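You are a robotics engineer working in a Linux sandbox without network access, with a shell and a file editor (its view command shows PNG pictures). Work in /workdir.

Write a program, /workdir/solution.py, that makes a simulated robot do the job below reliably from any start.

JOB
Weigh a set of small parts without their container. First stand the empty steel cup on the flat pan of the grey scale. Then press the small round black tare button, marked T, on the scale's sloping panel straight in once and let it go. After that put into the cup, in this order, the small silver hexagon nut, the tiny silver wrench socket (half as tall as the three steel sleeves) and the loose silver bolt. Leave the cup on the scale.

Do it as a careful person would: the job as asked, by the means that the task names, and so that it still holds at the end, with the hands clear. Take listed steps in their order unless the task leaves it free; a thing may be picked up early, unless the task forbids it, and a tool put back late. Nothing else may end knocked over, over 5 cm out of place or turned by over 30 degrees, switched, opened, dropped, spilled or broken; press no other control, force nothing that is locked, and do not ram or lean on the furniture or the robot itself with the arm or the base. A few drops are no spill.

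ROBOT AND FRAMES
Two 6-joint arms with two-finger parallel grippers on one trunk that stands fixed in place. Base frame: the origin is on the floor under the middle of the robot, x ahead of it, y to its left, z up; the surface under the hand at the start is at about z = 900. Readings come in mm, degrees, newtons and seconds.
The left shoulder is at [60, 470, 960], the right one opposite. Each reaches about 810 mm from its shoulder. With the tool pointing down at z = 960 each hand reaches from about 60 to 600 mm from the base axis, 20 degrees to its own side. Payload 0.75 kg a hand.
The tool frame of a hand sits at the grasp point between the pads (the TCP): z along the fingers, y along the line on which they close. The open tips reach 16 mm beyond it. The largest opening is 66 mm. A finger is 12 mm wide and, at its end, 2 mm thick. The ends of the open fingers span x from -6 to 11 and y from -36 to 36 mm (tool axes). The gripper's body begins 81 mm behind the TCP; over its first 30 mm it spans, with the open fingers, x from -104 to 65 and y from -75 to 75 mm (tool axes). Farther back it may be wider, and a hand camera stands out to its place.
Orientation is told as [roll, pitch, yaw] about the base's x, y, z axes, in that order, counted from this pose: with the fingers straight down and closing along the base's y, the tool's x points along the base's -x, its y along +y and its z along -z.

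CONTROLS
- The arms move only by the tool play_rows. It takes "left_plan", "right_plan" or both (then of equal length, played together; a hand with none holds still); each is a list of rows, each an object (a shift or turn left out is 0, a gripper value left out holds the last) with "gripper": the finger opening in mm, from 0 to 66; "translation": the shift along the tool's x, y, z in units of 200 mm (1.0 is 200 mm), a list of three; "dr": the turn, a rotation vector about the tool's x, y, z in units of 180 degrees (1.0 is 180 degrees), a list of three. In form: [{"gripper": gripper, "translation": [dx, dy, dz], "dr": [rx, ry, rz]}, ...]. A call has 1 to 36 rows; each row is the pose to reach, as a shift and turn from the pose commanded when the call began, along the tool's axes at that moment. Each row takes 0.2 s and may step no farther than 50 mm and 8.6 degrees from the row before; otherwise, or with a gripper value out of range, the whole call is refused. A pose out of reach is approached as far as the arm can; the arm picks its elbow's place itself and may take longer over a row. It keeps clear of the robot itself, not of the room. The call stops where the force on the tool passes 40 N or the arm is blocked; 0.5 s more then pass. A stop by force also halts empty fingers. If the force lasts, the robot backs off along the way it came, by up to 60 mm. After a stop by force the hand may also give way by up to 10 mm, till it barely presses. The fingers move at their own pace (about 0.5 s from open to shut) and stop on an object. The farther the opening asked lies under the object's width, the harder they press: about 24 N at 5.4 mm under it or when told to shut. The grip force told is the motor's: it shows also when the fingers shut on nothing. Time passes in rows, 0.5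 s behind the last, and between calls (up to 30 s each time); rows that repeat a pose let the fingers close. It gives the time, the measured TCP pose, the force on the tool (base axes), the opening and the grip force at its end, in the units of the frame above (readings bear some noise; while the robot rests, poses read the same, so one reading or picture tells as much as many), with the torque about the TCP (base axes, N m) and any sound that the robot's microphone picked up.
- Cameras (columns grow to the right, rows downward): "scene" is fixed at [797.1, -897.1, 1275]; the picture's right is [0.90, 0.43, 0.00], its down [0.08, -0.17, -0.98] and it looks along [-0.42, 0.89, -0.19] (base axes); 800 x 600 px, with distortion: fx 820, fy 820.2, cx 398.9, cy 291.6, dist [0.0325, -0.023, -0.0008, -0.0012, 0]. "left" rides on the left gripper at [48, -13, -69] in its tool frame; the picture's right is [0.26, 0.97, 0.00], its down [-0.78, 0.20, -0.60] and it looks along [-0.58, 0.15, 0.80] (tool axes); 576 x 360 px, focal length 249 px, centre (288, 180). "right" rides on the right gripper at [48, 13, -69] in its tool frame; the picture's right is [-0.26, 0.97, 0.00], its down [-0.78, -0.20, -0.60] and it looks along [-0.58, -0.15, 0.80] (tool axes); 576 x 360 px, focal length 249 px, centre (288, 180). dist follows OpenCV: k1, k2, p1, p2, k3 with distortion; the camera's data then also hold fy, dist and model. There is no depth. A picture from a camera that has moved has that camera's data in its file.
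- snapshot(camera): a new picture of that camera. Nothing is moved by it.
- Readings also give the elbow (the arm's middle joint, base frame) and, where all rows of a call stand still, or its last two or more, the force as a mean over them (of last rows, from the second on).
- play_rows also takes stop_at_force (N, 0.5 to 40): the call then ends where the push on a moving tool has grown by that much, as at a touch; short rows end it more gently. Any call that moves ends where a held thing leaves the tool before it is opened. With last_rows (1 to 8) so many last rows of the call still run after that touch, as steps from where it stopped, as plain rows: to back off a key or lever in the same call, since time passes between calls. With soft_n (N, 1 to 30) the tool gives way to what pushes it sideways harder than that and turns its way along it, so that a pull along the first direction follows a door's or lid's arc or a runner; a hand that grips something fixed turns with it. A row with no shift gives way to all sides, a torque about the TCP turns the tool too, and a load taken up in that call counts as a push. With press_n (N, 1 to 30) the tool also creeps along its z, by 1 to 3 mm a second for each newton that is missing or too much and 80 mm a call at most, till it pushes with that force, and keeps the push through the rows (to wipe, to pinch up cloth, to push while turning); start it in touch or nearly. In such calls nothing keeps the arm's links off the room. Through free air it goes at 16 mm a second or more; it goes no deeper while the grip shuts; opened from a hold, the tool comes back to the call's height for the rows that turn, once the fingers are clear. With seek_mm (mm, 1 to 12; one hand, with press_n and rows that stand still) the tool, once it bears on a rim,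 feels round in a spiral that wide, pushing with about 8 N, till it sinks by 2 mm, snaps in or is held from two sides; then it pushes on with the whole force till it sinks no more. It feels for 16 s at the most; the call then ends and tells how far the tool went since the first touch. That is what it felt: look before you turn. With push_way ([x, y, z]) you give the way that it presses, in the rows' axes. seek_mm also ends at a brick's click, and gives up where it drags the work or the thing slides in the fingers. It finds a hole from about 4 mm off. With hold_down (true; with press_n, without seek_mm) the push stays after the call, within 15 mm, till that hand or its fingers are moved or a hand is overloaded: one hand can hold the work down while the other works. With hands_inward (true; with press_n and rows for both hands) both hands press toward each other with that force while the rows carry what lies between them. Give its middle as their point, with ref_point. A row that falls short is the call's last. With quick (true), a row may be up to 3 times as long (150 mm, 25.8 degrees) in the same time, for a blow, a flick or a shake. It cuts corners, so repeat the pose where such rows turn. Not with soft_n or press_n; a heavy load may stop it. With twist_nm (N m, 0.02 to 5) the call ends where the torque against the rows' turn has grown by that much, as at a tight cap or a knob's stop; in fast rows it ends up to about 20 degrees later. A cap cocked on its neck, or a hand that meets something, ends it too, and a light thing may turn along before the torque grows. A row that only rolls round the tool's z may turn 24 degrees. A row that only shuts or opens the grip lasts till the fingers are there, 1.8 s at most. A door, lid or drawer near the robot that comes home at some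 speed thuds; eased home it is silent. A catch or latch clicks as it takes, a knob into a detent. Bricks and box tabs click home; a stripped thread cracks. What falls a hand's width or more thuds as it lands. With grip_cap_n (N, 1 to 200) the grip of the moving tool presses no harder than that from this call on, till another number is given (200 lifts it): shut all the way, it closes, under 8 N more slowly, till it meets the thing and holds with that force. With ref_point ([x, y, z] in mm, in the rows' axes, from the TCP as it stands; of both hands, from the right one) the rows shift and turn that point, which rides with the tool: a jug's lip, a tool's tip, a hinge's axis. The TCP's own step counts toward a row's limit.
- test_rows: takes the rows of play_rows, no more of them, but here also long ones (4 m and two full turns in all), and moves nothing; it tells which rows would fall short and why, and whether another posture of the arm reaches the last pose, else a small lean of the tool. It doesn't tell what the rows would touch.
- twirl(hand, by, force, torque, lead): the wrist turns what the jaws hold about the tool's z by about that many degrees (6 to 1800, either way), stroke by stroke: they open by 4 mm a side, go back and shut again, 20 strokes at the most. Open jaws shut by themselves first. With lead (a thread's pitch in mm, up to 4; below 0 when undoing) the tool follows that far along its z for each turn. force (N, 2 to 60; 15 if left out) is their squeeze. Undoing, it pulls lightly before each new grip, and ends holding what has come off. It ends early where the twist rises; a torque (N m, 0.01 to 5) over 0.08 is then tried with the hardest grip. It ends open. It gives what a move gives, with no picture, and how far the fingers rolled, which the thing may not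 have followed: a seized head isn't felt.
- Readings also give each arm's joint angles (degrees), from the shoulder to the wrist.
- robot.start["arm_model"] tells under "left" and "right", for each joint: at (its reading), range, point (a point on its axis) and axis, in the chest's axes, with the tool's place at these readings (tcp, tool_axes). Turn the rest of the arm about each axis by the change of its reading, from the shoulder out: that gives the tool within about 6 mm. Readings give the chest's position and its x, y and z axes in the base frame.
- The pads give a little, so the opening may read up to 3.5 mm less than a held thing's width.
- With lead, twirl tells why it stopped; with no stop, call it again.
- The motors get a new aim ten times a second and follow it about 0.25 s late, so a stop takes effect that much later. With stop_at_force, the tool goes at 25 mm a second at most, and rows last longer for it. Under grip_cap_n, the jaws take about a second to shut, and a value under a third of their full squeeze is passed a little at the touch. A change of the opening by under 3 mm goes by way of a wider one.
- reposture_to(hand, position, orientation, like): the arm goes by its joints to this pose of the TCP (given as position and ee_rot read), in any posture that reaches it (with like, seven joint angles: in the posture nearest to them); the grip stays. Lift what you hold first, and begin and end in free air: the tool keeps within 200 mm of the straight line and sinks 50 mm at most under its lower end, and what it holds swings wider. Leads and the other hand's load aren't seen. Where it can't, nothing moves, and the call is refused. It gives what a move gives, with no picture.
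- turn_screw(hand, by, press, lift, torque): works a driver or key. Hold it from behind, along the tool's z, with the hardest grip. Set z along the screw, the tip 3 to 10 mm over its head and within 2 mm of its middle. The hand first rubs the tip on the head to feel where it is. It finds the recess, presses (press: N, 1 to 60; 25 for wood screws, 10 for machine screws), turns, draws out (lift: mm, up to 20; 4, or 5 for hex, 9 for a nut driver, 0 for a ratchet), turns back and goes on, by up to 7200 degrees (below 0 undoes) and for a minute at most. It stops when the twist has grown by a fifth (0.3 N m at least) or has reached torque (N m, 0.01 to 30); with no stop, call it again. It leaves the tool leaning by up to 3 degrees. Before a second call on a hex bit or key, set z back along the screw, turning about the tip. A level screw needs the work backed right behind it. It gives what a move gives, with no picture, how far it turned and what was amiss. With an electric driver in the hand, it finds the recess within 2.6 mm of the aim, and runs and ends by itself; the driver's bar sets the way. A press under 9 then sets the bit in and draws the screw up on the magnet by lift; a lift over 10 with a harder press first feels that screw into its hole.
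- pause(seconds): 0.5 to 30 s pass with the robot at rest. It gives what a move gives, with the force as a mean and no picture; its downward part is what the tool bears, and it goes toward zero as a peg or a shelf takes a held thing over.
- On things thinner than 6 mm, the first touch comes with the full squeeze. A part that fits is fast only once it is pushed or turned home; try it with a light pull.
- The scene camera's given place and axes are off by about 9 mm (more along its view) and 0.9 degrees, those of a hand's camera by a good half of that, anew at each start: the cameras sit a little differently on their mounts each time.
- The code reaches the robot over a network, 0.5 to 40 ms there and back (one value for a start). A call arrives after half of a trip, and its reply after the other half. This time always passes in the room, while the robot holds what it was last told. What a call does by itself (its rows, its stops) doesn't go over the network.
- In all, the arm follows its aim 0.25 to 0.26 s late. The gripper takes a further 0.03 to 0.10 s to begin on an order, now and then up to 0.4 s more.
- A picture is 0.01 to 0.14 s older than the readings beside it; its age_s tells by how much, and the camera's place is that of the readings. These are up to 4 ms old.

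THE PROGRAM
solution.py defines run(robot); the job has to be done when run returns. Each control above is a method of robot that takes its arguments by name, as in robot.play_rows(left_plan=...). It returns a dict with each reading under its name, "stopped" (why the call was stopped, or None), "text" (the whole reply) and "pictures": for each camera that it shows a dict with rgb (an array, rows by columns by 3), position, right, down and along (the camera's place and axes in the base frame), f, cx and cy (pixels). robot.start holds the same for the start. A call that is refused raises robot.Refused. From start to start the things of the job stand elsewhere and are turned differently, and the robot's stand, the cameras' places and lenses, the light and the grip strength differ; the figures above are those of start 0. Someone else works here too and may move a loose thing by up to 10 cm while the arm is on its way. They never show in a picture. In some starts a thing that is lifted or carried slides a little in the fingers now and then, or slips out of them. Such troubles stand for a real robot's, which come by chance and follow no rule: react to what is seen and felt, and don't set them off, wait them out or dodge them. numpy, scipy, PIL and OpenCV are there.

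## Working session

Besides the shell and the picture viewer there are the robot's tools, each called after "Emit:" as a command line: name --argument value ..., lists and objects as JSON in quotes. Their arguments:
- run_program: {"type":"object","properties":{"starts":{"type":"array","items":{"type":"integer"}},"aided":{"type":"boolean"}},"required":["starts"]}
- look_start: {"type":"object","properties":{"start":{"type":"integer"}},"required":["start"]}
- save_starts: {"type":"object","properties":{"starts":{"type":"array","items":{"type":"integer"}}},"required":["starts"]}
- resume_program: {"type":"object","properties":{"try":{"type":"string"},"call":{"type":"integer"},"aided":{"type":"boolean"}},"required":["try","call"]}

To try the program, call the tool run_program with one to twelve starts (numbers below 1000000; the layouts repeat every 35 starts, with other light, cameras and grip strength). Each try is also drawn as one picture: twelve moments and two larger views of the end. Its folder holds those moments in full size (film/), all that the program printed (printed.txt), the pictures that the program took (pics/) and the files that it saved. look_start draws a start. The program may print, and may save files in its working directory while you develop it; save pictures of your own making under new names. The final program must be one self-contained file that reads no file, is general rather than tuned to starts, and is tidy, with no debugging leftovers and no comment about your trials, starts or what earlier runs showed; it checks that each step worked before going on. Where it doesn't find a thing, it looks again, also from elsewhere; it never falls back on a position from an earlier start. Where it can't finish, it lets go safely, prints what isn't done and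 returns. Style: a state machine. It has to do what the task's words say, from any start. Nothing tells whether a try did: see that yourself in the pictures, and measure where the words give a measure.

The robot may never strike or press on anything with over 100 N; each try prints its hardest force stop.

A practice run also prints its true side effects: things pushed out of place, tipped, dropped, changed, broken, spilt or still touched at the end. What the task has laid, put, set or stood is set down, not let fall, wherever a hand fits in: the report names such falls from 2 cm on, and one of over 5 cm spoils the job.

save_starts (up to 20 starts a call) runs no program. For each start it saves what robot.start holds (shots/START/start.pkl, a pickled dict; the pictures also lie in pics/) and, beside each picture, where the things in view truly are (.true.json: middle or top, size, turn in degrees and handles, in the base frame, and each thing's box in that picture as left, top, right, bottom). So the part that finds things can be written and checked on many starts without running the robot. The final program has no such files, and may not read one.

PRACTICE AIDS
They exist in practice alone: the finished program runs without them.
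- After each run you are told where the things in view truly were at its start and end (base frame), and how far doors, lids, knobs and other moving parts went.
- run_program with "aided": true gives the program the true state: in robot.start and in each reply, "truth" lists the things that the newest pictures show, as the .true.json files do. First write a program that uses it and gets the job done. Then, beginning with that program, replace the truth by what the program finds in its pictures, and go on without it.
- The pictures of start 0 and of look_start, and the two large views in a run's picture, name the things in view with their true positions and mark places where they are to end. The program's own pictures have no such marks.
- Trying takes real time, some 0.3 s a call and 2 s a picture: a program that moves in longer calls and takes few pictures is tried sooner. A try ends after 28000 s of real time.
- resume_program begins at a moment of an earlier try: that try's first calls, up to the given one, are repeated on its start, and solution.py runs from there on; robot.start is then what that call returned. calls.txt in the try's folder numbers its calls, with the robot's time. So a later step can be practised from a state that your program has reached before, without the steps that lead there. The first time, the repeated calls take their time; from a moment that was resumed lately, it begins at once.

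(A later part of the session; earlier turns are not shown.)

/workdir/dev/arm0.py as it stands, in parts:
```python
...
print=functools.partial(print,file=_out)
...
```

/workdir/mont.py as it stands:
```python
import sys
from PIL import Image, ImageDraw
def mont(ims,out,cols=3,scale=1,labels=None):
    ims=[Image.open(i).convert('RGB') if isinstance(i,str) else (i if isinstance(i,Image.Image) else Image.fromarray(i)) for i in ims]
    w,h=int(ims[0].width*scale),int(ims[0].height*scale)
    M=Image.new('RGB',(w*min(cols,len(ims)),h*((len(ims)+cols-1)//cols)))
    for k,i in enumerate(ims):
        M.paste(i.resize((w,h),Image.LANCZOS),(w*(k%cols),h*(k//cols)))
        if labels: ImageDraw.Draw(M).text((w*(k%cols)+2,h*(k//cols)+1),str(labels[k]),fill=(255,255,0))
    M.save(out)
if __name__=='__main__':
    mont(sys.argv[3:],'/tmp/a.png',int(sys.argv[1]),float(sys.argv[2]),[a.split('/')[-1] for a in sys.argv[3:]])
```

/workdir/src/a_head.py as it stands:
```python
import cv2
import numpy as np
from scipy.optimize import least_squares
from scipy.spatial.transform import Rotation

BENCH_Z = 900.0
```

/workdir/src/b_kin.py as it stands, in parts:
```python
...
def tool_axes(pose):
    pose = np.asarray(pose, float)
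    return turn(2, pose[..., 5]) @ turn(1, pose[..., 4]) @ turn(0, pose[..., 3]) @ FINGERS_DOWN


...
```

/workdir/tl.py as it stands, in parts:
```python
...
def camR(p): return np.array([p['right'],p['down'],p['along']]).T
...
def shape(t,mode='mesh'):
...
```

Emit:
run_program --starts '[0,1,2,4,5,7,8,10,12,22]' --aided true

```text
start 0: the program ran to its end; ended at 114 s after 77 calls; force stops 1, the hardest at 40 N; side effects: none; picture: runs/006_start0/film.png
truly, at the start (base frame, mm): steel cup middle [349.0, 34.0, 925.0], turned 154.0 degrees; parts scale pan top [510.0, 300.0, 1005.0], turned -90.0 degrees; parts scale tare button middle [346.0, 240.0, 964.0], slid to -0.0 (shut 0.0, open 2.0); nut middle [329.0, -40.0, 904.0], turned -167.0 degrees; socket middle [317.0, -93.0, 914.0], turned 18.0 degrees; bolt middle [475.0, -104.0, 909.0], turned -164.0 degrees; parts scale middle [490.0, 300.0, 1110.0], turned -90.0 degrees; cracked sleeve middle [548.0, -160.0, 927.0], turned -50.0 degrees; steel sleeve middle [555.0, -220.0, 927.0], turned -70.0 degrees; steel sleeve middle [550.0, -280.0, 927.0], turned -90.0 degrees; oil brush middle [620.0, -30.0, 907.0], turned 0.0 degrees
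truly, at the end (base frame, mm): steel cup middle [409.0, 86.0, 925.0], turned 155.0 degrees; parts scale pan top [510.0, 300.0, 1005.0], turned -90.0 degrees; parts scale tare button middle [346.0, 240.0, 964.0], slid to -0.0 (shut 0.0, open 2.0); nut middle [329.0, -40.0, 904.0], turned -167.0 degrees; socket middle [317.0, -93.0, 914.0], turned 18.0 degrees; bolt middle [475.0, -104.0, 909.0], turned -164.0 degrees; parts scale middle [490.0, 300.0, 1110.0], turned -90.0 degrees; vee block middle [575.0, -530.0, 944.0], turned -86.0 degrees; vee block middle [560.0, -375.0, 922.0], turned -2.0 degrees; steel sleeve middle [550.0, -280.0, 927.0], turned -90.0 degrees; hand brush middle [339.0, 600.0, 939.0], turned 0.0 degrees; steel sleeve middle [555.0, -220.0, 927.0], turned -70.0 degrees; wire wheel deburrer plug middle [600.0, 637.0, 985.0], turned 0.0 degrees
truly, parts that move: parts scale tare button slides from 0 (shut) to 2 (open) mm: -0 at the start, -0 to -0 on the way, -0 at the end; left bench drawer slides from 0 (shut) to 360 (open) mm: 0 at the start, 0 to 0 on the way, 0 at the end; ink pad lid turns from 0 (shut) to 175 (open) degrees: -0 at the start, -0 to -0 on the way, -0 at the end

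start 1: the program ran to its end; ended at 104 s after 77 calls; force stops 0; side effects: none; picture: runs/006_start1/film.png
truly, at the start (base frame, mm): steel cup middle [474.0, 67.0, 925.0], turned 20.0 degrees; parts scale pan top [510.0, 300.0, 1005.0], turned -90.0 degrees; parts scale tare button middle [346.0, 240.0, 964.0], slid to -0.0 (shut 0.0, open 2.0); nut middle [370.0, 22.0, 904.0], turned -69.0 degrees; socket middle [321.0, -51.0, 914.0], turned 164.0 degrees; bolt middle [394.0, -121.0, 909.0], turned 86.0 degrees; parts scale middle [490.0, 300.0, 1110.0], turned -90.0 degrees; cracked sleeve middle [548.0, -160.0, 927.0], turned -50.0 degrees; steel sleeve middle [555.0, -220.0, 927.0], turned -70.0 degrees; steel sleeve middle [550.0, -280.0, 927.0], turned -90.0 degrees; oil brush middle [620.0, -30.0, 907.0], turned 0.0 degrees; steel blank middle [640.0, -120.0, 906.0], turned -88.0 degrees
truly, at the end (base frame, mm): steel cup middle [474.0, 67.0, 925.0], turned 20.0 degrees; parts scale pan top [510.0, 300.0, 1005.0], turned -90.0 degrees; parts scale tare button middle [346.0, 240.0, 964.0], slid to -0.0 (shut 0.0, open 2.0); nut middle [370.0, 22.0, 904.0], turned -69.0 degrees; socket middle [321.0, -51.0, 914.0], turned 164.0 degrees; bolt middle [394.0, -121.0, 909.0], turned 86.0 degrees; parts scale middle [490.0, 300.0, 1110.0], turned -90.0 degrees; vee block middle [575.0, -530.0, 944.0], turned -86.0 degrees; hand brush middle [339.0, 600.0, 939.0], turned 0.0 degrees; steel sleeve middle [555.0, -220.0, 927.0], turned -70.0 degrees; wire wheel deburrer plug middle [600.0, 637.0, 985.0], turned 0.0 degrees
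truly, parts that move: parts scale tare button slides from 0 (shut) to 2 (open) mm: -0 at the start, -0 to -0 on the way, -0 at the end; left bench drawer slides from 0 (shut) to 360 (open) mm: 0 at the start, 0 to 0 on the way, 0 at the end; ink pad lid turns from 0 (shut) to 175 (open) degrees: -0 at the start, -0 to -0 on the way, -0 at the end; wire wheel turns from 0 (shut) to 360 (open) degrees: 0 at the start, 0 to 0 on the way, 0 at the end

start 2: the program crashed; ended at 24 s after 14 calls; force stops 0; side effects: none; picture: runs/006_start2/film.png
truly, at the start (base frame, mm): steel cup middle [597.0, 164.0, 925.0], turned 111.0 degrees; parts scale pan top [510.0, 400.0, 1005.0], turned -90.0 degrees; parts scale tare button middle [346.0, 340.0, 964.0], slid to -0.0 (shut 0.0, open 2.0); nut middle [287.0, 172.0, 904.0], turned -6.0 degrees; socket middle [268.0, -11.0, 914.0], turned -4.0 degrees; bolt middle [362.0, 17.0, 909.0], turned 2.0 degrees; parts scale middle [490.0, 400.0, 1110.0], turned -90.0 degrees; vee block middle [575.0, -430.0, 944.0], turned -86.0 degrees; vee block middle [560.0, -275.0, 922.0], turned -2.0 degrees; setup block middle [565.0, -675.0, 934.0], turned 2.0 degrees; steel sleeve middle [550.0, -180.0, 927.0], turned -90.0 degrees
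truly, at the end (base frame, mm): steel cup middle [597.0, 164.0, 925.0], turned 111.0 degrees; parts scale pan top [510.0, 400.0, 1005.0], turned -90.0 degrees; parts scale tare button middle [346.0, 340.0, 964.0], slid to -0.0 (shut 0.0, open 2.0); nut middle [287.0, 172.0, 904.0], turned -6.0 degrees; socket middle [268.0, -11.0, 914.0], turned -4.0 degrees; bolt middle [362.0, 17.0, 909.0], turned 2.0 degrees; cracked sleeve middle [548.0, -60.0, 927.0], turned -50.0 degrees; steel sleeve middle [555.0, -120.0, 927.0], turned -70.0 degrees; oil brush middle [620.0, 70.0, 907.0], turned 0.0 degrees; steel sleeve middle [550.0, -180.0, 927.0], turned -90.0 degrees; steel blank middle [640.0, -20.0, 906.0], turned -88.0 degrees; parts scale middle [490.0, 400.0, 1110.0], turned -90.0 degrees; steel blank middle [645.0, -100.0, 906.0], turned -97.0 degrees; steel blank middle [640.0, -180.0, 906.0], turned -86.0 degrees; vee block middle [560.0, -275.0, 922.0], turned -2.0 degrees
truly, parts that move: parts scale tare button slides from 0 (shut) to 2 (open) mm: -0 at the start, -0 to -0 on the way, -0 at the end
Traceback (most recent call last):
  File "solution.py", line 188, in run
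    R.travel([300,-470,1150,0,0,-90])
    ~~~~~~~~^^^^^^^^^^^^^^^^^^^^^^^^^
  File "solution.py", line 154, in travel
    self.move(a, b, pose, **kw)
    ~~~~~~~~~^^^^^^^^^^^^^^^^^^
  File "solution.py", line 144, in move
    self.play(path[k:k + 36], gripper)
    ~~~~~~~~~^^^^^^^^^^^^^^^^^^^^^^^^^
  File "solution.py", line 124, in play
    reply = self.robot.play_rows(**{self.side + "_plan": rows}, **options)
Refused: row 1 steps farther than a row can; nothing moved

start 4: the program ran to its end; ended at 83 s after 67 calls; force stops 0; side effects: none; picture: runs/006_start4/film.png
truly, at the start (base frame, mm): steel cup middle [518.0, -28.0, 925.0], turned 6.0 degrees; parts scale pan top [560.0, 350.0, 1005.0], turned -90.0 degrees; parts scale tare button middle [397.0, 290.0, 964.0], slid to -0.0 (shut 0.0, open 2.0); nut middle [417.0, -4.0, 904.0], turned 94.0 degrees; socket middle [319.0, -65.0, 914.0], turned 166.0 degrees; bolt middle [437.0, -89.0, 909.0], turned -116.0 degrees; cracked sleeve middle [598.0, -110.0, 927.0], turned -50.0 degrees; parts scale middle [540.0, 350.0, 1110.0], turned -90.0 degrees; steel sleeve middle [605.0, -170.0, 927.0], turned -70.0 degrees; steel sleeve middle [600.0, -230.0, 927.0], turned -90.0 degrees
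truly, at the end (base frame, mm): steel cup middle [518.0, -28.0, 925.0], turned 6.0 degrees; parts scale pan top [560.0, 350.0, 1005.0], turned -90.0 degrees; parts scale tare button middle [397.0, 290.0, 964.0], slid to -0.0 (shut 0.0, open 2.0); nut middle [417.0, -4.0, 904.0], turned 94.0 degrees; socket middle [319.0, -65.0, 914.0], turned 166.0 degrees; bolt middle [437.0, -89.0, 909.0], turned -116.0 degrees; parts scale middle [540.0, 350.0, 1110.0], turned -90.0 degrees; hand brush middle [389.0, 650.0, 939.0], turned 0.0 degrees; wire wheel deburrer plug middle [650.0, 687.0, 985.0], turned 0.0 degrees
truly, parts that move: parts scale tare button slides from 0 (shut) to 2 (open) mm: -0 at the start, -0 to -0 on the way, -0 at the end; right bench drawer slides from 0 (shut) to 360 (open) mm: 0 at the start, 0 to 0 on the way, 0 at the end; left bench drawer slides from 0 (shut) to 360 (open) mm: 0 at the start, 0 to 0 on the way, 0 at the end; ink pad lid turns from 0 (shut) to 175 (open) degrees: -0 at the start, -0 to -0 on the way, -0 at the end; wire wheel turns from 0 (shut) to 360 (open) degrees: 0 at the start, 0 to 0 on the way, 0 at the end

start 5: the program ran to its end; ended at 118 s after 80 calls; force stops 0; side effects: none; picture: runs/006_start5/film.png
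truly, at the start (base frame, mm): steel cup middle [597.0, 150.0, 925.0], turned -180.0 degrees; parts scale pan top [510.0, 400.0, 1005.0], turned -90.0 degrees; parts scale tare button middle [346.0, 340.0, 964.0], slid to -0.0 (shut 0.0, open 2.0); nut middle [370.0, 200.0, 904.0], turned 38.0 degrees; socket middle [291.0, 87.0, 914.0], turned -2.0 degrees; bolt middle [350.0, 72.0, 909.0], turned 44.0 degrees; parts scale middle [490.0, 400.0, 1110.0], turned -90.0 degrees; vee block middle [575.0, -430.0, 944.0], turned -86.0 degrees; setup block middle [565.0, -675.0, 934.0], turned 2.0 degrees; steel sleeve middle [550.0, -180.0, 927.0], turned -90.0 degrees
truly, at the end (base frame, mm): steel cup middle [597.0, 150.0, 925.0], turned -180.0 degrees; parts scale pan top [510.0, 400.0, 1005.0], turned -90.0 degrees; parts scale tare button middle [347.0, 340.0, 964.0], slid to -0.0 (shut 0.0, open 2.0); nut middle [370.0, 200.0, 904.0], turned 38.0 degrees; socket middle [336.0, 128.0, 914.0], turned 5.0 degrees; bolt middle [350.0, 72.0, 909.0], turned 44.0 degrees; parts scale middle [490.0, 400.0, 1110.0], turned -90.0 degrees; hand brush middle [339.0, 700.0, 939.0], turned 0.0 degrees; steel sleeve middle [550.0, -180.0, 927.0], turned -90.0 degrees; wire wheel deburrer plug middle [600.0, 737.0, 985.0], turned 0.0 degrees
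truly, parts that move: parts scale tare button slides from 0 (shut) to 2 (open) mm: -0 at the start, -0 to -0 on the way, -0 at the end; left bench drawer slides from 0 (shut) to 360 (open) mm: 0 at the start, 0 to 0 on the way, 0 at the end; ink pad lid turns from 0 (shut) to 175 (open) degrees: -0 at the start, -0 to -0 on the way, -0 at the end; wire wheel turns from 0 (shut) to 360 (open) degrees: 0 at the start, 0 to 0 on the way, 0 at the end

start 7: the program ran to its end; ended at 92 s after 68 calls; force stops 0; side effects: none; picture: runs/006_start7/film.png
truly, at the start (base frame, mm): steel cup middle [583.0, 171.0, 925.0], turned 112.0 degrees; parts scale pan top [510.0, 400.0, 1005.0], turned -90.0 degrees; parts scale tare button middle [346.0, 340.0, 964.0], slid to -0.0 (shut 0.0, open 2.0); nut middle [285.0, 182.0, 904.0], turned -104.0 degrees; socket middle [321.0, -42.0, 914.0], turned -74.0 degrees; bolt middle [436.0, 121.0, 909.0], turned 168.0 degrees; parts scale middle [490.0, 400.0, 1110.0], turned -90.0 degrees; vee block middle [575.0, -430.0, 944.0], turned -86.0 degrees; setup block middle [565.0, -675.0, 934.0], turned 2.0 degrees; steel sleeve middle [550.0, -180.0, 927.0], turned -90.0 degrees
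truly, at the end (base frame, mm): steel cup middle [583.0, 171.0, 925.0], turned 112.0 degrees; parts scale pan top [510.0, 400.0, 1005.0], turned -90.0 degrees; parts scale tare button middle [346.0, 340.0, 964.0], slid to -0.0 (shut 0.0, open 2.0); nut middle [285.0, 182.0, 904.0], turned -104.0 degrees; socket middle [321.0, -42.0, 914.0], turned -74.0 degrees; bolt middle [436.0, 121.0, 909.0], turned 168.0 degrees; parts scale middle [490.0, 400.0, 1110.0], turned -90.0 degrees; hand brush middle [339.0, 700.0, 939.0], turned 0.0 degrees; wire wheel deburrer plug middle [600.0, 737.0, 985.0], turned 0.0 degrees; steel sleeve middle [550.0, -180.0, 927.0], turned -90.0 degrees
truly, parts that move: parts scale tare button slides from 0 (shut) to 2 (open) mm: -0 at the start, -0 to -0 on the way, -0 at the end; left bench drawer slides from 0 (shut) to 360 (open) mm: 0 at the start, 0 to 0 on the way, 0 at the end; ink pad lid turns from 0 (shut) to 175 (open) degrees: -0 at the start, -0 to -0 on the way, -0 at the end; wire wheel turns from 0 (shut) to 360 (open) degrees: 0 at the start, 0 to 0 on the way, 0 at the end

start 8: the program ran to its end; ended at 94 s after 69 calls; force stops 0; side effects: none; picture: runs/006_start8/film.png
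truly, at the start (base frame, mm): steel cup middle [465.0, -55.0, 925.0], turned 0.0 degrees; parts scale pan top [510.0, 300.0, 1005.0], turned -90.0 degrees; parts scale tare button middle [346.0, 240.0, 964.0], slid to -0.0 (shut 0.0, open 2.0); nut middle [321.0, -5.0, 904.0], turned 171.0 degrees; socket middle [391.0, -5.0, 914.0], turned -110.0 degrees; bolt middle [431.0, -181.0, 909.0], turned 167.0 degrees; parts scale middle [490.0, 300.0, 1110.0], turned -90.0 degrees; cracked sleeve middle [548.0, -160.0, 927.0], turned -50.0 degrees; steel sleeve middle [555.0, -220.0, 927.0], turned -70.0 degrees; steel sleeve middle [550.0, -280.0, 927.0], turned -90.0 degrees
truly, at the end (base frame, mm): steel cup middle [465.0, -55.0, 925.0], turned 0.0 degrees; parts scale pan top [510.0, 300.0, 1005.0], turned -90.0 degrees; parts scale tare button middle [346.0, 240.0, 964.0], slid to -0.0 (shut 0.0, open 2.0); nut middle [321.0, -5.0, 904.0], turned 171.0 degrees; socket middle [435.0, 52.0, 914.0], turned -92.0 degrees; bolt middle [431.0, -181.0, 909.0], turned 167.0 degrees; parts scale middle [490.0, 300.0, 1110.0], turned -90.0 degrees; vee block middle [575.0, -530.0, 944.0], turned -86.0 degrees; hand brush middle [339.0, 600.0, 939.0], turned 0.0 degrees; steel sleeve middle [550.0, -280.0, 927.0], turned -90.0 degrees; steel sleeve middle [555.0, -220.0, 927.0], turned -70.0 degrees; wire wheel deburrer plug middle [600.0, 637.0, 985.0], turned 0.0 degrees
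truly, parts that move: parts scale tare button slides from 0 (shut) to 2 (open) mm: -0 at the start, -0 to -0 on the way, -0 at the end; press ram slides from 0 (shut) to 40 (open) mm: 0 at the start, 0 to 0 on the way, 0 at the end; left bench drawer slides from 0 (shut) to 360 (open) mm: 0 at the start, 0 to 0 on the way, 0 at the end; ink pad lid turns from 0 (shut) to 175 (open) degrees: -0 at the start, -0 to -0 on the way, -0 at the end; wire wheel turns from 0 (shut) to 360 (open) degrees: 0 at the start, 0 to 0 on the way, 0 at the end

start 10: the program crashed; ended at 24 s after 14 calls; force stops 0; side effects: none; picture: runs/006_start10/film.png
truly, at the start (base frame, mm): steel cup middle [524.0, 61.0, 925.0], turned -12.0 degrees; parts scale pan top [560.0, 350.0, 1005.0], turned -90.0 degrees; parts scale tare button middle [396.0, 290.0, 964.0], slid to -0.0 (shut 0.0, open 2.0); nut middle [315.0, 209.0, 904.0], turned -124.0 degrees; socket middle [339.0, 104.0, 914.0], turned 10.0 degrees; bolt middle [434.0, 63.0, 909.0], turned 11.0 degrees; parts scale middle [540.0, 350.0, 1110.0], turned -90.0 degrees; vee block middle [625.0, -480.0, 944.0], turned -86.0 degrees; vee block middle [610.0, -325.0, 922.0], turned -2.0 degrees; hand brush middle [389.0, 650.0, 939.0], turned 0.0 degrees; right bench drawer middle [494.0, -469.0, 754.0], slid to 0.0 (shut 0.0, open 360.0); steel sleeve middle [600.0, -230.0, 927.0], turned -90.0 degrees; left bench drawer middle [494.0, 321.0, 754.0], slid to 0.0 (shut 0.0, open 360.0)
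truly, at the end (base frame, mm): steel cup middle [524.0, 61.0, 925.0], turned -12.0 degrees; parts scale pan top [560.0, 350.0, 1005.0], turned -90.0 degrees; parts scale tare button middle [396.0, 290.0, 964.0], slid to -0.0 (shut 0.0, open 2.0); nut middle [315.0, 209.0, 904.0], turned -124.0 degrees; socket middle [339.0, 104.0, 914.0], turned 10.0 degrees; bolt middle [434.0, 63.0, 909.0], turned 11.0 degrees; cracked sleeve middle [598.0, -110.0, 927.0], turned -50.0 degrees; oil brush middle [670.0, 20.0, 907.0], turned 0.0 degrees; steel sleeve middle [605.0, -170.0, 927.0], turned -70.0 degrees; steel blank middle [690.0, -70.0, 906.0], turned -88.0 degrees; parts scale middle [540.0, 350.0, 1110.0], turned -90.0 degrees; left bench drawer middle [494.0, 321.0, 754.0], slid to 0.0 (shut 0.0, open 360.0); steel sleeve middle [600.0, -230.0, 927.0], turned -90.0 degrees; steel blank middle [695.0, -150.0, 906.0], turned -97.0 degrees; steel blank middle [690.0, -230.0, 906.0], turned -86.0 degrees; job ticket pad middle [810.0, 210.0, 904.0], turned -90.0 degrees
truly, parts that move: parts scale tare button slides from 0 (shut) to 2 (open) mm: -0 at the start, -0 to -0 on the way, -0 at the end; right bench drawer slides from 0 (shut) to 360 (open) mm: 0 at the start, 0 to 0 on the way, 0 at the end; left bench drawer slides from 0 (shut) to 360 (open) mm: 0 at the start, 0 to 0 on the way, 0 at the end
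Traceback (most recent call last):
  File "solution.py", line 188, in run
    R.travel([300,-470,1150,0,0,-90])
    ~~~~~~~~^^^^^^^^^^^^^^^^^^^^^^^^^
  File "solution.py", line 154, in travel
    self.move(a, b, pose, **kw)
    ~~~~~~~~~^^^^^^^^^^^^^^^^^^
  File "solution.py", line 144, in move
    self.play(path[k:k + 36], gripper)
    ~~~~~~~~~^^^^^^^^^^^^^^^^^^^^^^^^^
  File "solution.py", line 124, in play
    reply = self.robot.play_rows(**{self.side + "_plan": rows}, **options)
Refused: row 1 steps farther than a row can; nothing moved

start 12: the program ran to its end; ended at 88 s after 67 calls; force stops 0; side effects: none; picture: runs/006_start12/film.png
truly, at the start (base frame, mm): steel cup middle [436.0, 54.0, 925.0], turned -127.0 degrees; parts scale pan top [510.0, 300.0, 1005.0], turned -90.0 degrees; parts scale tare button middle [346.0, 240.0, 964.0], slid to -0.0 (shut 0.0, open 2.0); nut middle [304.0, -21.0, 904.0], turned 15.0 degrees; socket middle [301.0, -156.0, 914.0], turned -120.0 degrees; bolt middle [417.0, -42.0, 909.0], turned 119.0 degrees; parts scale middle [490.0, 300.0, 1110.0], turned -90.0 degrees; vee block middle [575.0, -530.0, 944.0], turned -86.0 degrees; vee block middle [560.0, -375.0, 922.0], turned -2.0 degrees; steel sleeve middle [550.0, -280.0, 927.0], turned -90.0 degrees; steel sleeve middle [555.0, -220.0, 927.0], turned -70.0 degrees
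truly, at the end (base frame, mm): steel cup middle [436.0, 54.0, 925.0], turned -127.0 degrees; parts scale pan top [510.0, 300.0, 1005.0], turned -90.0 degrees; nut middle [304.0, -21.0, 904.0], turned 15.0 degrees; socket middle [301.0, -156.0, 914.0], turned -120.0 degrees; bolt middle [417.0, -42.0, 909.0], turned 119.0 degrees; parts scale middle [490.0, 300.0, 1110.0], turned -90.0 degrees; vee block middle [575.0, -530.0, 944.0], turned -86.0 degrees; vee block middle [560.0, -375.0, 922.0], turned -2.0 degrees; hand brush middle [339.0, 600.0, 939.0], turned 0.0 degrees; steel sleeve middle [550.0, -280.0, 927.0], turned -90.0 degrees; steel sleeve middle [555.0, -220.0, 927.0], turned -70.0 degrees; wire wheel deburrer plug middle [600.0, 637.0, 985.0], turned 0.0 degrees
truly, parts that move: parts scale tare button slides from 0 (shut) to 2 (open) mm: -0 at the start, -0 to -0 on the way, -0 at the end; press ram slides from 0 (shut) to 40 (open) mm: 0 at the start, 0 to 0 on the way, 0 at the end; left bench drawer slides from 0 (shut) to 360 (open) mm: 0 at the start, 0 to 0 on the way, 0 at the end; wire wheel turns from 0 (shut) to 360 (open) degrees: 0 at the start, 0 to 0 on the way, 0 at the end

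start 22: the program ran to its end; ended at 87 s after 65 calls; force stops 3, the hardest at 58 N; side effects: none; picture: runs/006_start22/film.png
truly, at the start (base frame, mm): steel cup middle [516.0, 190.0, 925.0], turned -8.0 degrees; parts scale pan top [560.0, 450.0, 1005.0], turned -90.0 degrees; parts scale tare button middle [396.0, 390.0, 964.0], slid to -0.0 (shut 0.0, open 2.0); nut middle [505.0, 260.0, 904.0], turned 3.0 degrees; socket middle [402.0, 85.0, 914.0], turned 12.0 degrees; bolt middle [503.0, 23.0, 909.0], turned -159.0 degrees; parts scale middle [540.0, 450.0, 1110.0], turned -90.0 degrees; vee block middle [625.0, -380.0, 944.0], turned -86.0 degrees; setup block middle [615.0, -625.0, 934.0], turned 2.0 degrees
truly, at the end (base frame, mm): steel cup middle [516.0, 190.0, 925.0], turned -8.0 degrees; parts scale pan top [560.0, 450.0, 1005.0], turned -90.0 degrees; socket middle [402.0, 85.0, 914.0], turned 12.0 degrees; bolt middle [503.0, 23.0, 909.0], turned -159.0 degrees; parts scale middle [540.0, 450.0, 1110.0], turned -90.0 degrees; hand brush middle [389.0, 750.0, 939.0], turned 0.0 degrees; vee block middle [625.0, -380.0, 944.0], turned -86.0 degrees; setup block middle [615.0, -625.0, 934.0], turned 2.0 degrees; wire wheel deburrer plug middle [650.0, 787.0, 985.0], turned 0.0 degrees
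truly, parts that move: parts scale tare button slides from 0 (shut) to 2 (open) mm: -0 at the start, -0 to -0 on the way, -0 at the end; right bench drawer slides from 0 (shut) to 360 (open) mm: 0 at the start, 0 to 0 on the way, 0 at the end; press ram slides from 0 (shut) to 40 (open) mm: 0 at the start, 0 to 0 on the way, 0 at the end; wire wheel turns from 0 (shut) to 360 (open) degrees: 0 at the start, 0 to 0 on the way, 0 at the end
```

```bash
cd /workdir; for s in 0 22; do grep -h -B1 stopped runs/006_start$s/trace.txt | cut -c1-380; done; tail -n 3 runs/006_start2/trace.txt | cut -c1-200; grep 'goal \[ 500. *450' runs/006_start22/trace.txt | head -3
```

```text
left 36 goal [ 294.2  -44.9 1080.     0.    20.7   80.3] err [ 1.8 -0.9  0.6  0.1 -2.   0.4] trim [-2.2  0.2  1.2 -0.2 -1.2  0.2] F [ 3.7 -4.4  5.4] 65.9  
left 7 goal [ 317.   -93.  1000.     0.    24.    94.5] err [-0.9  1.3 -1.9  0.3 -2.8  0.3] trim [-2.2  0.2  1.2 -0.2 -1.2  0.2] F [-10.9  23.2  -9.7] 65.9 stopped in row 7 (left hand): the force on the tool passed its limit at 40 N (the readings are from after the stop); the commanded pose is now the measured one 
left 36 goal [ 505.   260.  1000.     0.     0.   -25.3] err [-0.3  1.4 19.8 -0.3 -1.3 -0. ] trim [-1.   1.  -1.4 -0.3  0.6 -0. ] F [17.6 -8.7 18.2] 66.1  
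left 1 goal [ 505.   260.  1000.     0.     0.   -25.3] err [-0.7  1.2 19.4  0.7 -1.8  0.1] trim [ -0.8   0.  -15.3  -0.2   1.1   0. ] F [-10.9   4.4  -4.6] 65.9 stopped in row 1 (left hand): the force on the tool passed its limit at 40 N (the readings are from after the stop); the commanded pose is now the measured one 
left 3 goal [505.  260.  965.    0.    0.  -25.3] err [-2.   1.8 56.7  0.8 -3.7  0.3] trim [ -0.8   0.  -15.3  -0.2   1.1   0. ] F [-17.5   7.3  -7.8] 66.1 stopped in row 3 (left hand): the force on the tool passed its limit at 52 N (the readings are from after the stop); the commanded pose is now the measured one 
left 4 goal [505.  260.  942.    0.    0.  -25.3] err [-2.1  2.1 79.1  1.  -4.9  0.6] trim [ -0.8   0.  -15.3  -0.2   1.1   0. ] F [-16.3   7.1  -7.8] 66.1 stopped in row 3 (left hand): the force on the tool passed its limit at 58 N (the readings are from after the stop); the commanded pose is now the measured one 
right 1 goal [362.   17.  965.    0.  -26.   58.2] err [-1.4 -1.6 -2.9 -0.1  1.1  0.1] trim [ 0.5  1.   4.5  0.3 -1.1 -0.1] F [ 3.3  5.9 -6. ] 66.0  
right 1 goal [362.   17.  945.    0.  -26.   58.2] err [-0.2  0.2  3.6 -0.1  0.   0.1] trim [ 1.5  2.1  6.5  0.4 -1.5 -0.2] F [1.4 3.1 5.8] 66.0  
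right 1 goal [362.   17.  945.    0.  -26.   58.2] err [-0.3  0.1 -0.2 -0.1  0.   0.1] trim [ 1.6  2.   4.   0.4 -1.5 -0.2] F [1.7 2.2 6.7] 66.0  
```

```bash
cd /workdir; cat > snaps.py <<'E'
import sys,pickle,glob,functools
from mont import mont
@functools.lru_cache(3)
def load(run): return pickle.load(open(f'runs/{run}/log.pkl','rb'))
def snaps(run): return [e for e in load(run) if e[0]=='snap']
RUNS=['005_start3']+[f'006_start{s}' for s in (0,1,4,5,7,8,12,22)]
if __name__=='__main__':
    S=list(enumerate(snaps(sys.argv[1])))
    if len(sys.argv)>4: S=[S[i] for i in eval(sys.argv[4])]
    mont([e[2]['pictures'][e[1]]['rgb'] for i,e in S],'/tmp/a.png',int(sys.argv[2]),float(sys.argv[3]),[f'{i} {e[1]} {e[3]}' for i,e in S])
E
python3 -c "
from snaps import *
import numpy as np
o=[]
for run in RUNS[:2]:
    I=np.mean([e[2]['pictures']['left']['rgb'] for e in snaps(run) if e[1]=='left' and e[4]>65],0)
    o.append(np.clip(255*(I/140)**.7,0,255).astype(np.uint8))
mont(o,'/tmp/a.png',1,2)
"
```

```text
(no output)
```

View /tmp/a.png

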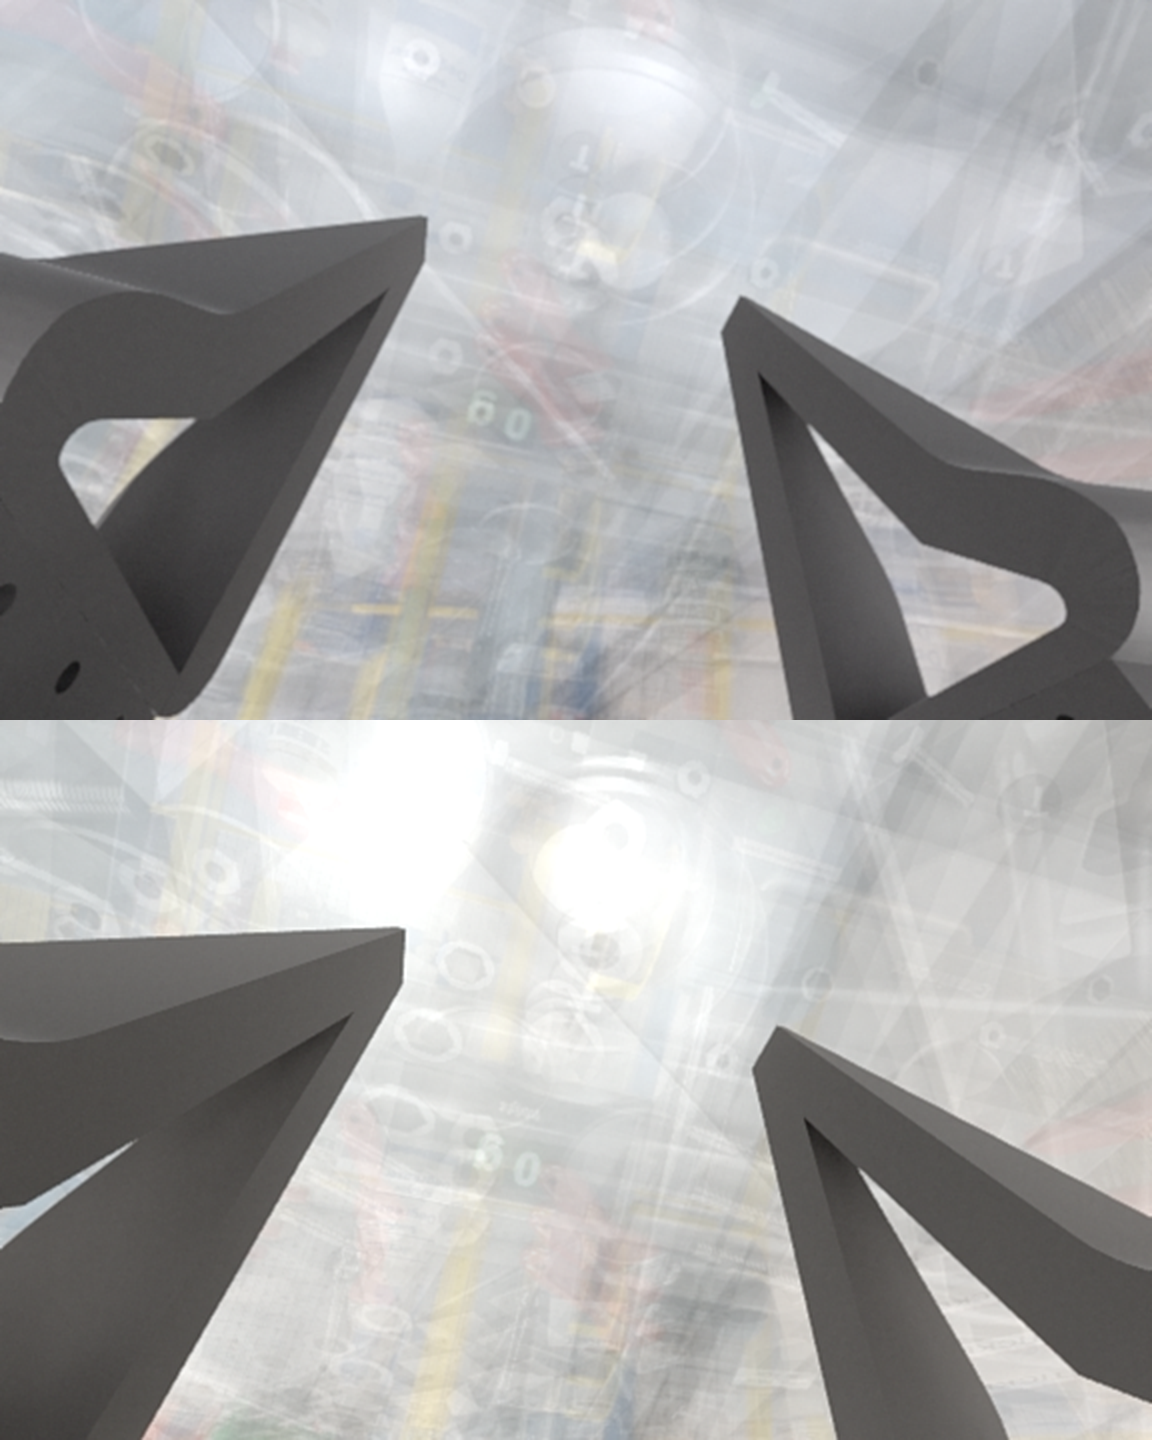

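```bash
cd /workdir; cat src/a_head.py src/b_kin.py > k.py; cat > fing.py <<'E'
from snaps import *
from k import *
from tl import camR,start
np.set_printoptions(precision=2,suppress=True,linewidth=200)
D=[]
for run in RUNS:
  for side in('left','right'):
    S=[e for e in snaps(run) if e[1]==side]
    C=np.array([tool_axes(e[5]).T@(e[2]['pictures'][side]['position']-e[5][:3]) for e in S]); Rs=Rotation.from_matrix([tool_axes(e[5]).T@camR(e[2]['pictures'][side]) for e in S])
    if run in RUNS[:3]: print(run,side,C.mean(0),C.std(0),np.degrees((Rs*Rs.mean().inv()).as_rotvec().std(0)),Rs.mean().as_euler('xyz',degrees=True))
    g=lambda e: e[2]['pictures'][side]['rgb'].mean(2).astype(np.float32)
    ims=[(np.mean([e[4] for e in S if e[4]>65]),np.mean([g(e) for e in S if e[4]>65],0))]+[(e[4],g(e)) for e in S if 15<e[4]<60]
    D.append((run,side,C.mean(0),Rs.mean().as_matrix(),ims))
pickle.dump(D,open('/tmp/fing.pkl','wb'))
E
python3 fing.py; cat > fing2.py <<'E'
import pickle
from k import *
np.set_printoptions(precision=3,suppress=True,linewidth=200)
D=pickle.load(open('/tmp/fing.pkl','rb'))
def model(G,gap):
    xf,xb,t0,kf,kt,kb,ki=G; P=[];T=[]
    for s in(-1,1):
        segs=[([xf+kf*2,t0+kt*2,14],[xf+kf*34,t0+kt*34,-18],14),([xb-kb*2,ki*2,14],[xb-kb*55,ki*55,-39],14)]
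        if gap>60: segs+=[([xf-2,0,16],[xb+2,0,16],6)]
        for a,b,n in segs:
            a=(np.array(a)+[0,gap/2,0])*[1,s,1]; b=(np.array(b)+[0,gap/2,0])*[1,s,1]
            P+=list(np.linspace(a,b,n)); T+=[(b-a)/np.linalg.norm(b-a)]*n
    return np.array(P),np.array(T)
def pr(P,C,R):
    X=(P-C)@R; return X[...,:2]/X[...,2:]*248.6+[287.5,179.5]
def samp(I,u):
    sh=u.shape[:-1]; u=u.reshape(-1,sh[-1],2).astype(np.float32); return cv2.remap(I,u,None,cv2.INTER_LINEAR).reshape(sh+I.shape[2:])
def grad(I,s):
    I=cv2.GaussianBlur(I,(0,0),s); return np.dstack([cv2.Sobel(I,cv2.CV_32F,1,0),cv2.Sobel(I,cv2.CV_32F,0,1)])/8
def nrm(P,T,C,R):
    t=pr(P+T*.01,C,R)-pr(P,C,R); t/=np.linalg.norm(t,axis=-1,keepdims=True); return t[...,::-1]*[1,-1]
G=np.array([8.5,-3.5,2,.33,.25,.3,0]); X=[]
for run,side,C,R,ims in D:
    P,T=model(G,66); g=np.mgrid[-12:12.1:1,-12:12.1:1,-21:21.1:1.5].reshape(3,-1).T@R.T
    c=(C+g)[:,None]; sc=np.abs((samp(grad(np.log(ims[0][1]+5),2),pr(P,c,R))*nrm(P,T,c,R)).sum(-1)).mean(1)
    X.append(np.r_[g[sc.argmax()],0,0,0])
X=np.array(X)
cam=lambda d,x:(d[2]+x[:3],Rotation.from_rotvec(np.radians(x[3:])).as_matrix()@d[3])
for it,rg in enumerate([8,5,3,2]):
    O=[]
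    for i,d in enumerate(D):
        for gap,I in d[4]:
            P,T=model(G,gap); c=cam(d,X[i]); u=pr(P,*c); n=nrm(P,T,*c); k=np.arange(-rg,rg+.01,.05)
            v=np.abs((samp(grad(I,.8),u[:,None]+k[:,None]*n[:,None])*n[:,None]).sum(-1)); w=np.clip(v-.7*v.max(1,keepdims=True),0,None)+1e-9
            O.append((i,gap,u+((w*k).sum(1)/w.sum(1))[:,None]*n,n,v.max(1)>4))
    def res(z,pri=True):
        G=z[:7]; X=z[7:].reshape(-1,6); M={g:model(G,g)[0] for g in set(o[1] for o in O)}
        r=np.concatenate([((pr(M[g],*cam(D[i],X[i]))-u)*n).sum(1)*w for i,g,u,n,w in O])
        return np.r_[r,(X/[4,4,4,.35,.35,.35]).ravel()*.3] if pri else r
    z=least_squares(res,np.r_[G,X.ravel()],loss='soft_l1',f_scale=.4,max_nfev=12).x; G=z[:7]; X=z[7:].reshape(-1,6)
    print(G,np.median(np.abs(res(z,0))),res(z,0).std())
for d,x in zip(D,X): print(d[0],d[1],x[:3]@d[3],x[3:])
E
time python3 fing2.py
```

```text
005_start3 left [ 47.65 -12.63 -69.9 ] [0.2  0.39 0.22] [0.04 0.03 0.02] [-36.64  -0.02  75.22]
005_start3 right [ 48.2   12.89 -69.89] [0.42 0.35 0.19] [0.04 0.03 0.04] [-36.6    0.   104.87]
006_start0 left [ 47.8  -12.6  -69.84] [0.32 0.44 0.19] [0.05 0.06 0.03] [-36.64  -0.02  75.15]
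006_start0 right [ 47.84  12.97 -69.91] [0.15 0.47 0.17] [0.05 0.03 0.03] [-36.68  -0.02 104.78]
006_start1 left [ 47.8  -12.69 -69.69] [0.42 0.21 0.2 ] [0.04 0.06 0.02] [-36.63  -0.01  75.1 ]
006_start1 right [ 47.79  12.57 -69.98] [0.24 0.12 0.24] [0.06 0.03 0.01] [-36.67  -0.01 104.75]
[ 8.974 -3.098  3.933  0.225  0.405  0.324  0.04 ] 0.41378027415802254 2.613483160112913
[ 8.865 -3.084  3.938  0.186  0.487  0.358  0.067] 0.4677179006220634 1.8647214421377345
[ 7.338 -3.348  3.981  0.204  0.471  0.384  0.095] 0.17925525738165746 1.0004334673582462
[ 8.287 -1.646  2.865  0.193  0.443  0.388  0.101] 0.13940243881028147 0.5820410992274884
005_start3 left [-1.042  0.584 -4.692] [-0.252 -0.278 -0.179]
005_start3 right [-1.882 -0.105  8.2  ] [-0.553  0.096 -0.713]
006_start0 left [-2.861  0.182  9.395] [ 0.21   1.099 -0.56 ]
006_start0 right [-6.653 -2.561 -8.927] [0.196 0.332 0.159]
006_start1 left [0.914 3.539 7.433] [ 0.028  0.311 -0.196]
006_start1 right [ 1.179 -3.2    0.652] [ 0.257  0.092 -0.26 ]
006_start4 left [4.575 5.475 3.02 ] [-0.447 -0.068 -0.335]
006_start4 right [-2.051  0.543 -1.636] [-0.167 -0.186  0.528]
006_start5 left [-4.217  0.418  9.929] [ 0.236  0.03  -0.755]
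006_start5 right [-1.308 -0.349  0.405] [-0.376 -0.163  0.409]
006_start7 left [ 1.733 -2.795 -2.943] [ 0.19   0.001 -0.46 ]
006_start7 right [-0.271 -1.233  0.505] [-0.077  0.699 -0.203]
006_start8 left [-8.912 -1.475 12.926] [-0.509  1.043 -0.176]
006_start8 right [3.027 2.692 6.64 ] [0.812 0.939 0.05 ]
006_start12 left [ 3.158 -1.608  8.369] [ 0.087 -0.027 -0.533]
006_start12 right [-0.862  0.752  1.755] [ 0.498 -0.06   0.912]
006_start22 left [-2.536 -3.09   3.021] [-0.16   0.553 -0.738]
006_start22 right [1.654 1.513 7.259] [ 0.154 -0.248 -0.632]
real	0m19.234s
user	0m22.851s
sys	0m0.683s
```

```bash
cd /workdir; sed -i 's/^G=np.array(\[8.5.*X=\[\]/G=np.array([8.5,-3,2,.2,.44,.38,.1]); X=[]/; s/enumerate(\[8,5,3,2\])/enumerate([8,8,6,6,4,3,2])/; s/max_nfev=12/max_nfev=25/' fing2.py; cat >> fing2.py <<'E'
print((X[:,None,:3]@np.array([d[3] for d in D]))[:,0].mean(0),X.mean(0))
from mont import mont
o=[]
for i in (0,2):
    for gap,I in [D[i][4][0],D[i][4][2],D[i][4][3]]:
        J=cv2.cvtColor(np.clip(255*(I/160)**.6,0,255).astype(np.uint8),cv2.COLOR_GRAY2RGB)
        for u in pr(model(G,gap)[0],*cam(D[i],X[i])): cv2.circle(J,tuple((u*16).astype(int)),20,(255,0,0),-1,cv2.LINE_AA,4)
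        o.append(J)
mont(o,'/tmp/a.png',3,1); pickle.dump((G,{(d[0],d[1]):cam(d,x) for d,x in zip(D,X)}),open('mounts.pkl','wb'))
E
time python3 fing2.py
```

```text
[9.732 0.096 2.402 0.201 0.429 0.368 0.101] 0.10807388434575094 0.7748012494610281
[9.677 0.048 2.413 0.203 0.426 0.367 0.101] 0.10301065502807556 0.7019276594175301
[9.68  0.049 2.422 0.203 0.426 0.367 0.101] 0.1009006378501101 0.558546596675689
[9.68  0.049 2.422 0.203 0.426 0.367 0.101] 0.10111905529586285 0.5579907411397714
[9.684 0.049 2.426 0.203 0.426 0.367 0.101] 0.09950335165419337 0.3850435528921945
[9.687 0.049 2.43  0.203 0.426 0.367 0.101] 0.09796926685251794 0.26180483020767936
[9.691 0.05  2.436 0.203 0.426 0.368 0.101] 0.09697924548133566 0.208195116641487
005_start3 left [-0.05   0.435 -8.722] [ 0.265 -0.474 -0.08 ]
005_start3 right [ 0.996  1.041 -1.735] [-0.568 -0.169  0.33 ]
006_start0 left [-1.476 -0.721  7.984] [ 0.727  0.873 -0.291]
006_start0 right [-6.89  -3.463 -9.601] [0.186 0.402 0.209]
006_start1 left [1.96  2.991 4.466] [ 0.433 -0.008 -0.074]
006_start1 right [ 1.596 -4.302  0.015] [0.543 0.137 0.019]
006_start4 left [5.773 4.531 1.737] [-0.103 -0.247 -0.14 ]
006_start4 right [-2.32   0.155 -5.996] [-0.43  -0.587  0.647]
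006_start5 left [-2.885 -0.351  7.85 ] [ 0.738 -0.272 -0.534]
006_start5 right [-1.243 -1.414 -0.202] [-0.226 -0.094  0.546]
006_start7 left [ 1.618 -3.364 -5.499] [-0.025 -0.03  -0.685]
006_start7 right [-0.593 -2.388 -0.18 ] [-0.097  0.614 -0.145]
006_start8 left [-7.631 -2.213 10.646] [0.016 0.707 0.039]
006_start8 right [1.754 1.698 5.779] [ 0.319  0.838 -0.155]
006_start12 left [ 3.838 -1.996  5.138] [ 0.302 -0.214 -0.512]
006_start12 right [-1.32   0.055 -1.227] [ 0.508 -0.374  0.958]
006_start22 left [-1.885 -3.449 -0.468] [ 0.084  0.354 -0.723]
006_start22 right [2.181 0.145 6.072] [ 0.444 -0.477 -0.32 ]
[-0.365 -0.701  0.892] [ 0.101 -0.048  1.134  0.173  0.054 -0.051]
real	0m23.885s
user	0m28.624s
sys	0m0.603s
```

View /tmp/a.png

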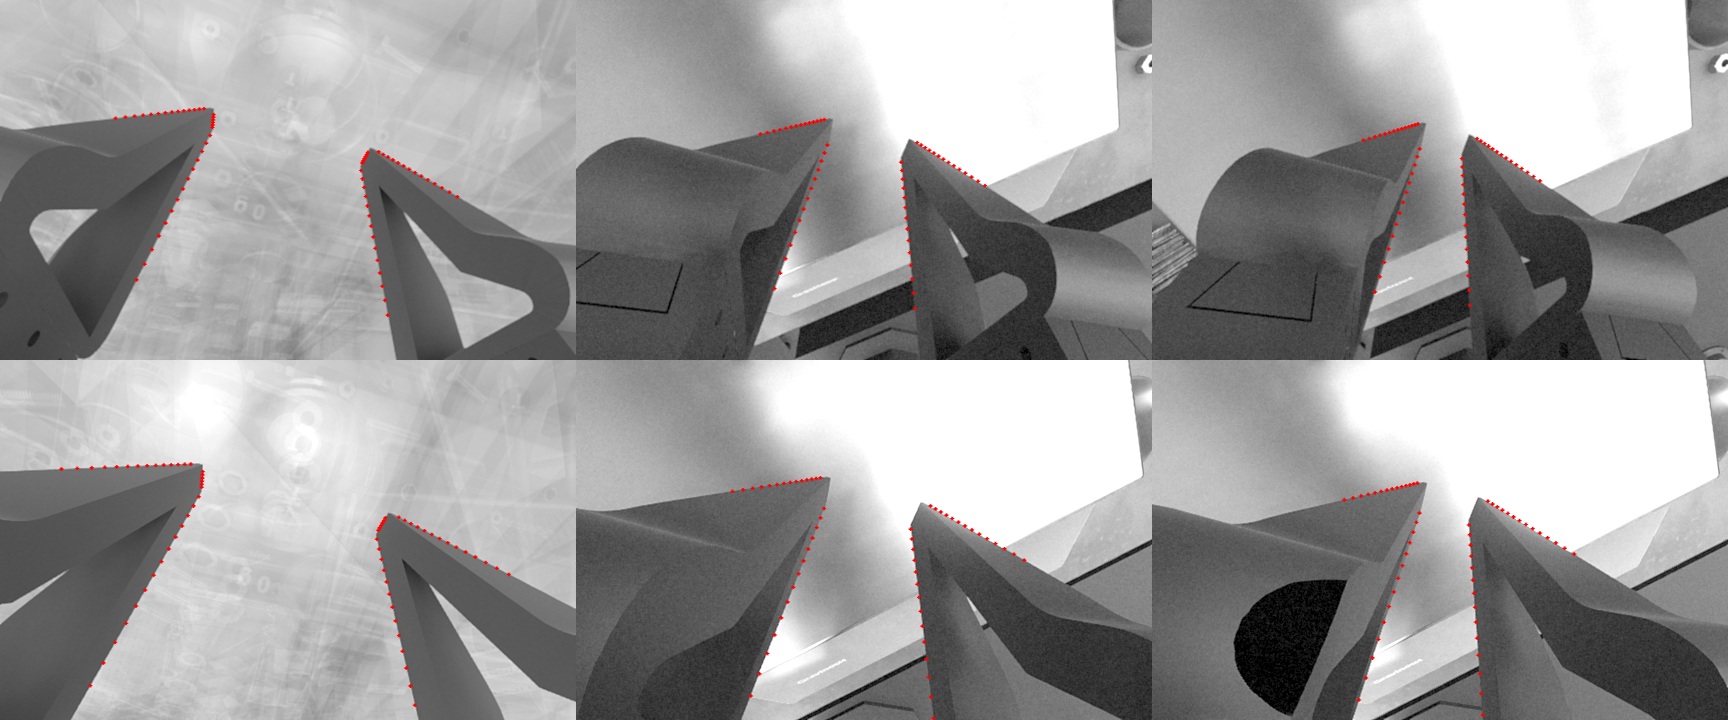

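```bash
cd /workdir; cat > crops.py <<'E'
from snaps import *
from k import *
G,M=pickle.load(open('mounts.pkl','rb'))
o=[];lab=[]
for name,sz in(('nut',26),('socket',32),('bolt',42),('button',22)):
    c=[]
    for run in RUNS:
        S=[e for e in snaps(run) if e[3]==name]
        for e in S[0:3:2]:
            T={t['name'].split()[-1]:t for t in e[2]['truth']}
            if name not in T: continue
            C,R=M[run,e[1]]; A=tool_axes(e[5]); X=(T[name]['centre']-(e[5][:3]+A@C))@(A@R); u=X[:2]/X[2]*248.6+[288,180]; s=sz/X[2]*248.6/80
            c.append(cv2.warpAffine(e[2]['pictures'][e[1]]['rgb'],np.array([[s,0,u[0]-80*s],[0,s,u[1]-80*s]]),(160,160),flags=cv2.WARP_INVERSE_MAP|cv2.INTER_CUBIC))
    o+=(c+[c[0]*0]*20)[:16 if name!='button' else 8]
mont(o,'/tmp/a.png',8,1)
E
python3 crops.py
```

```text
(no output)
```

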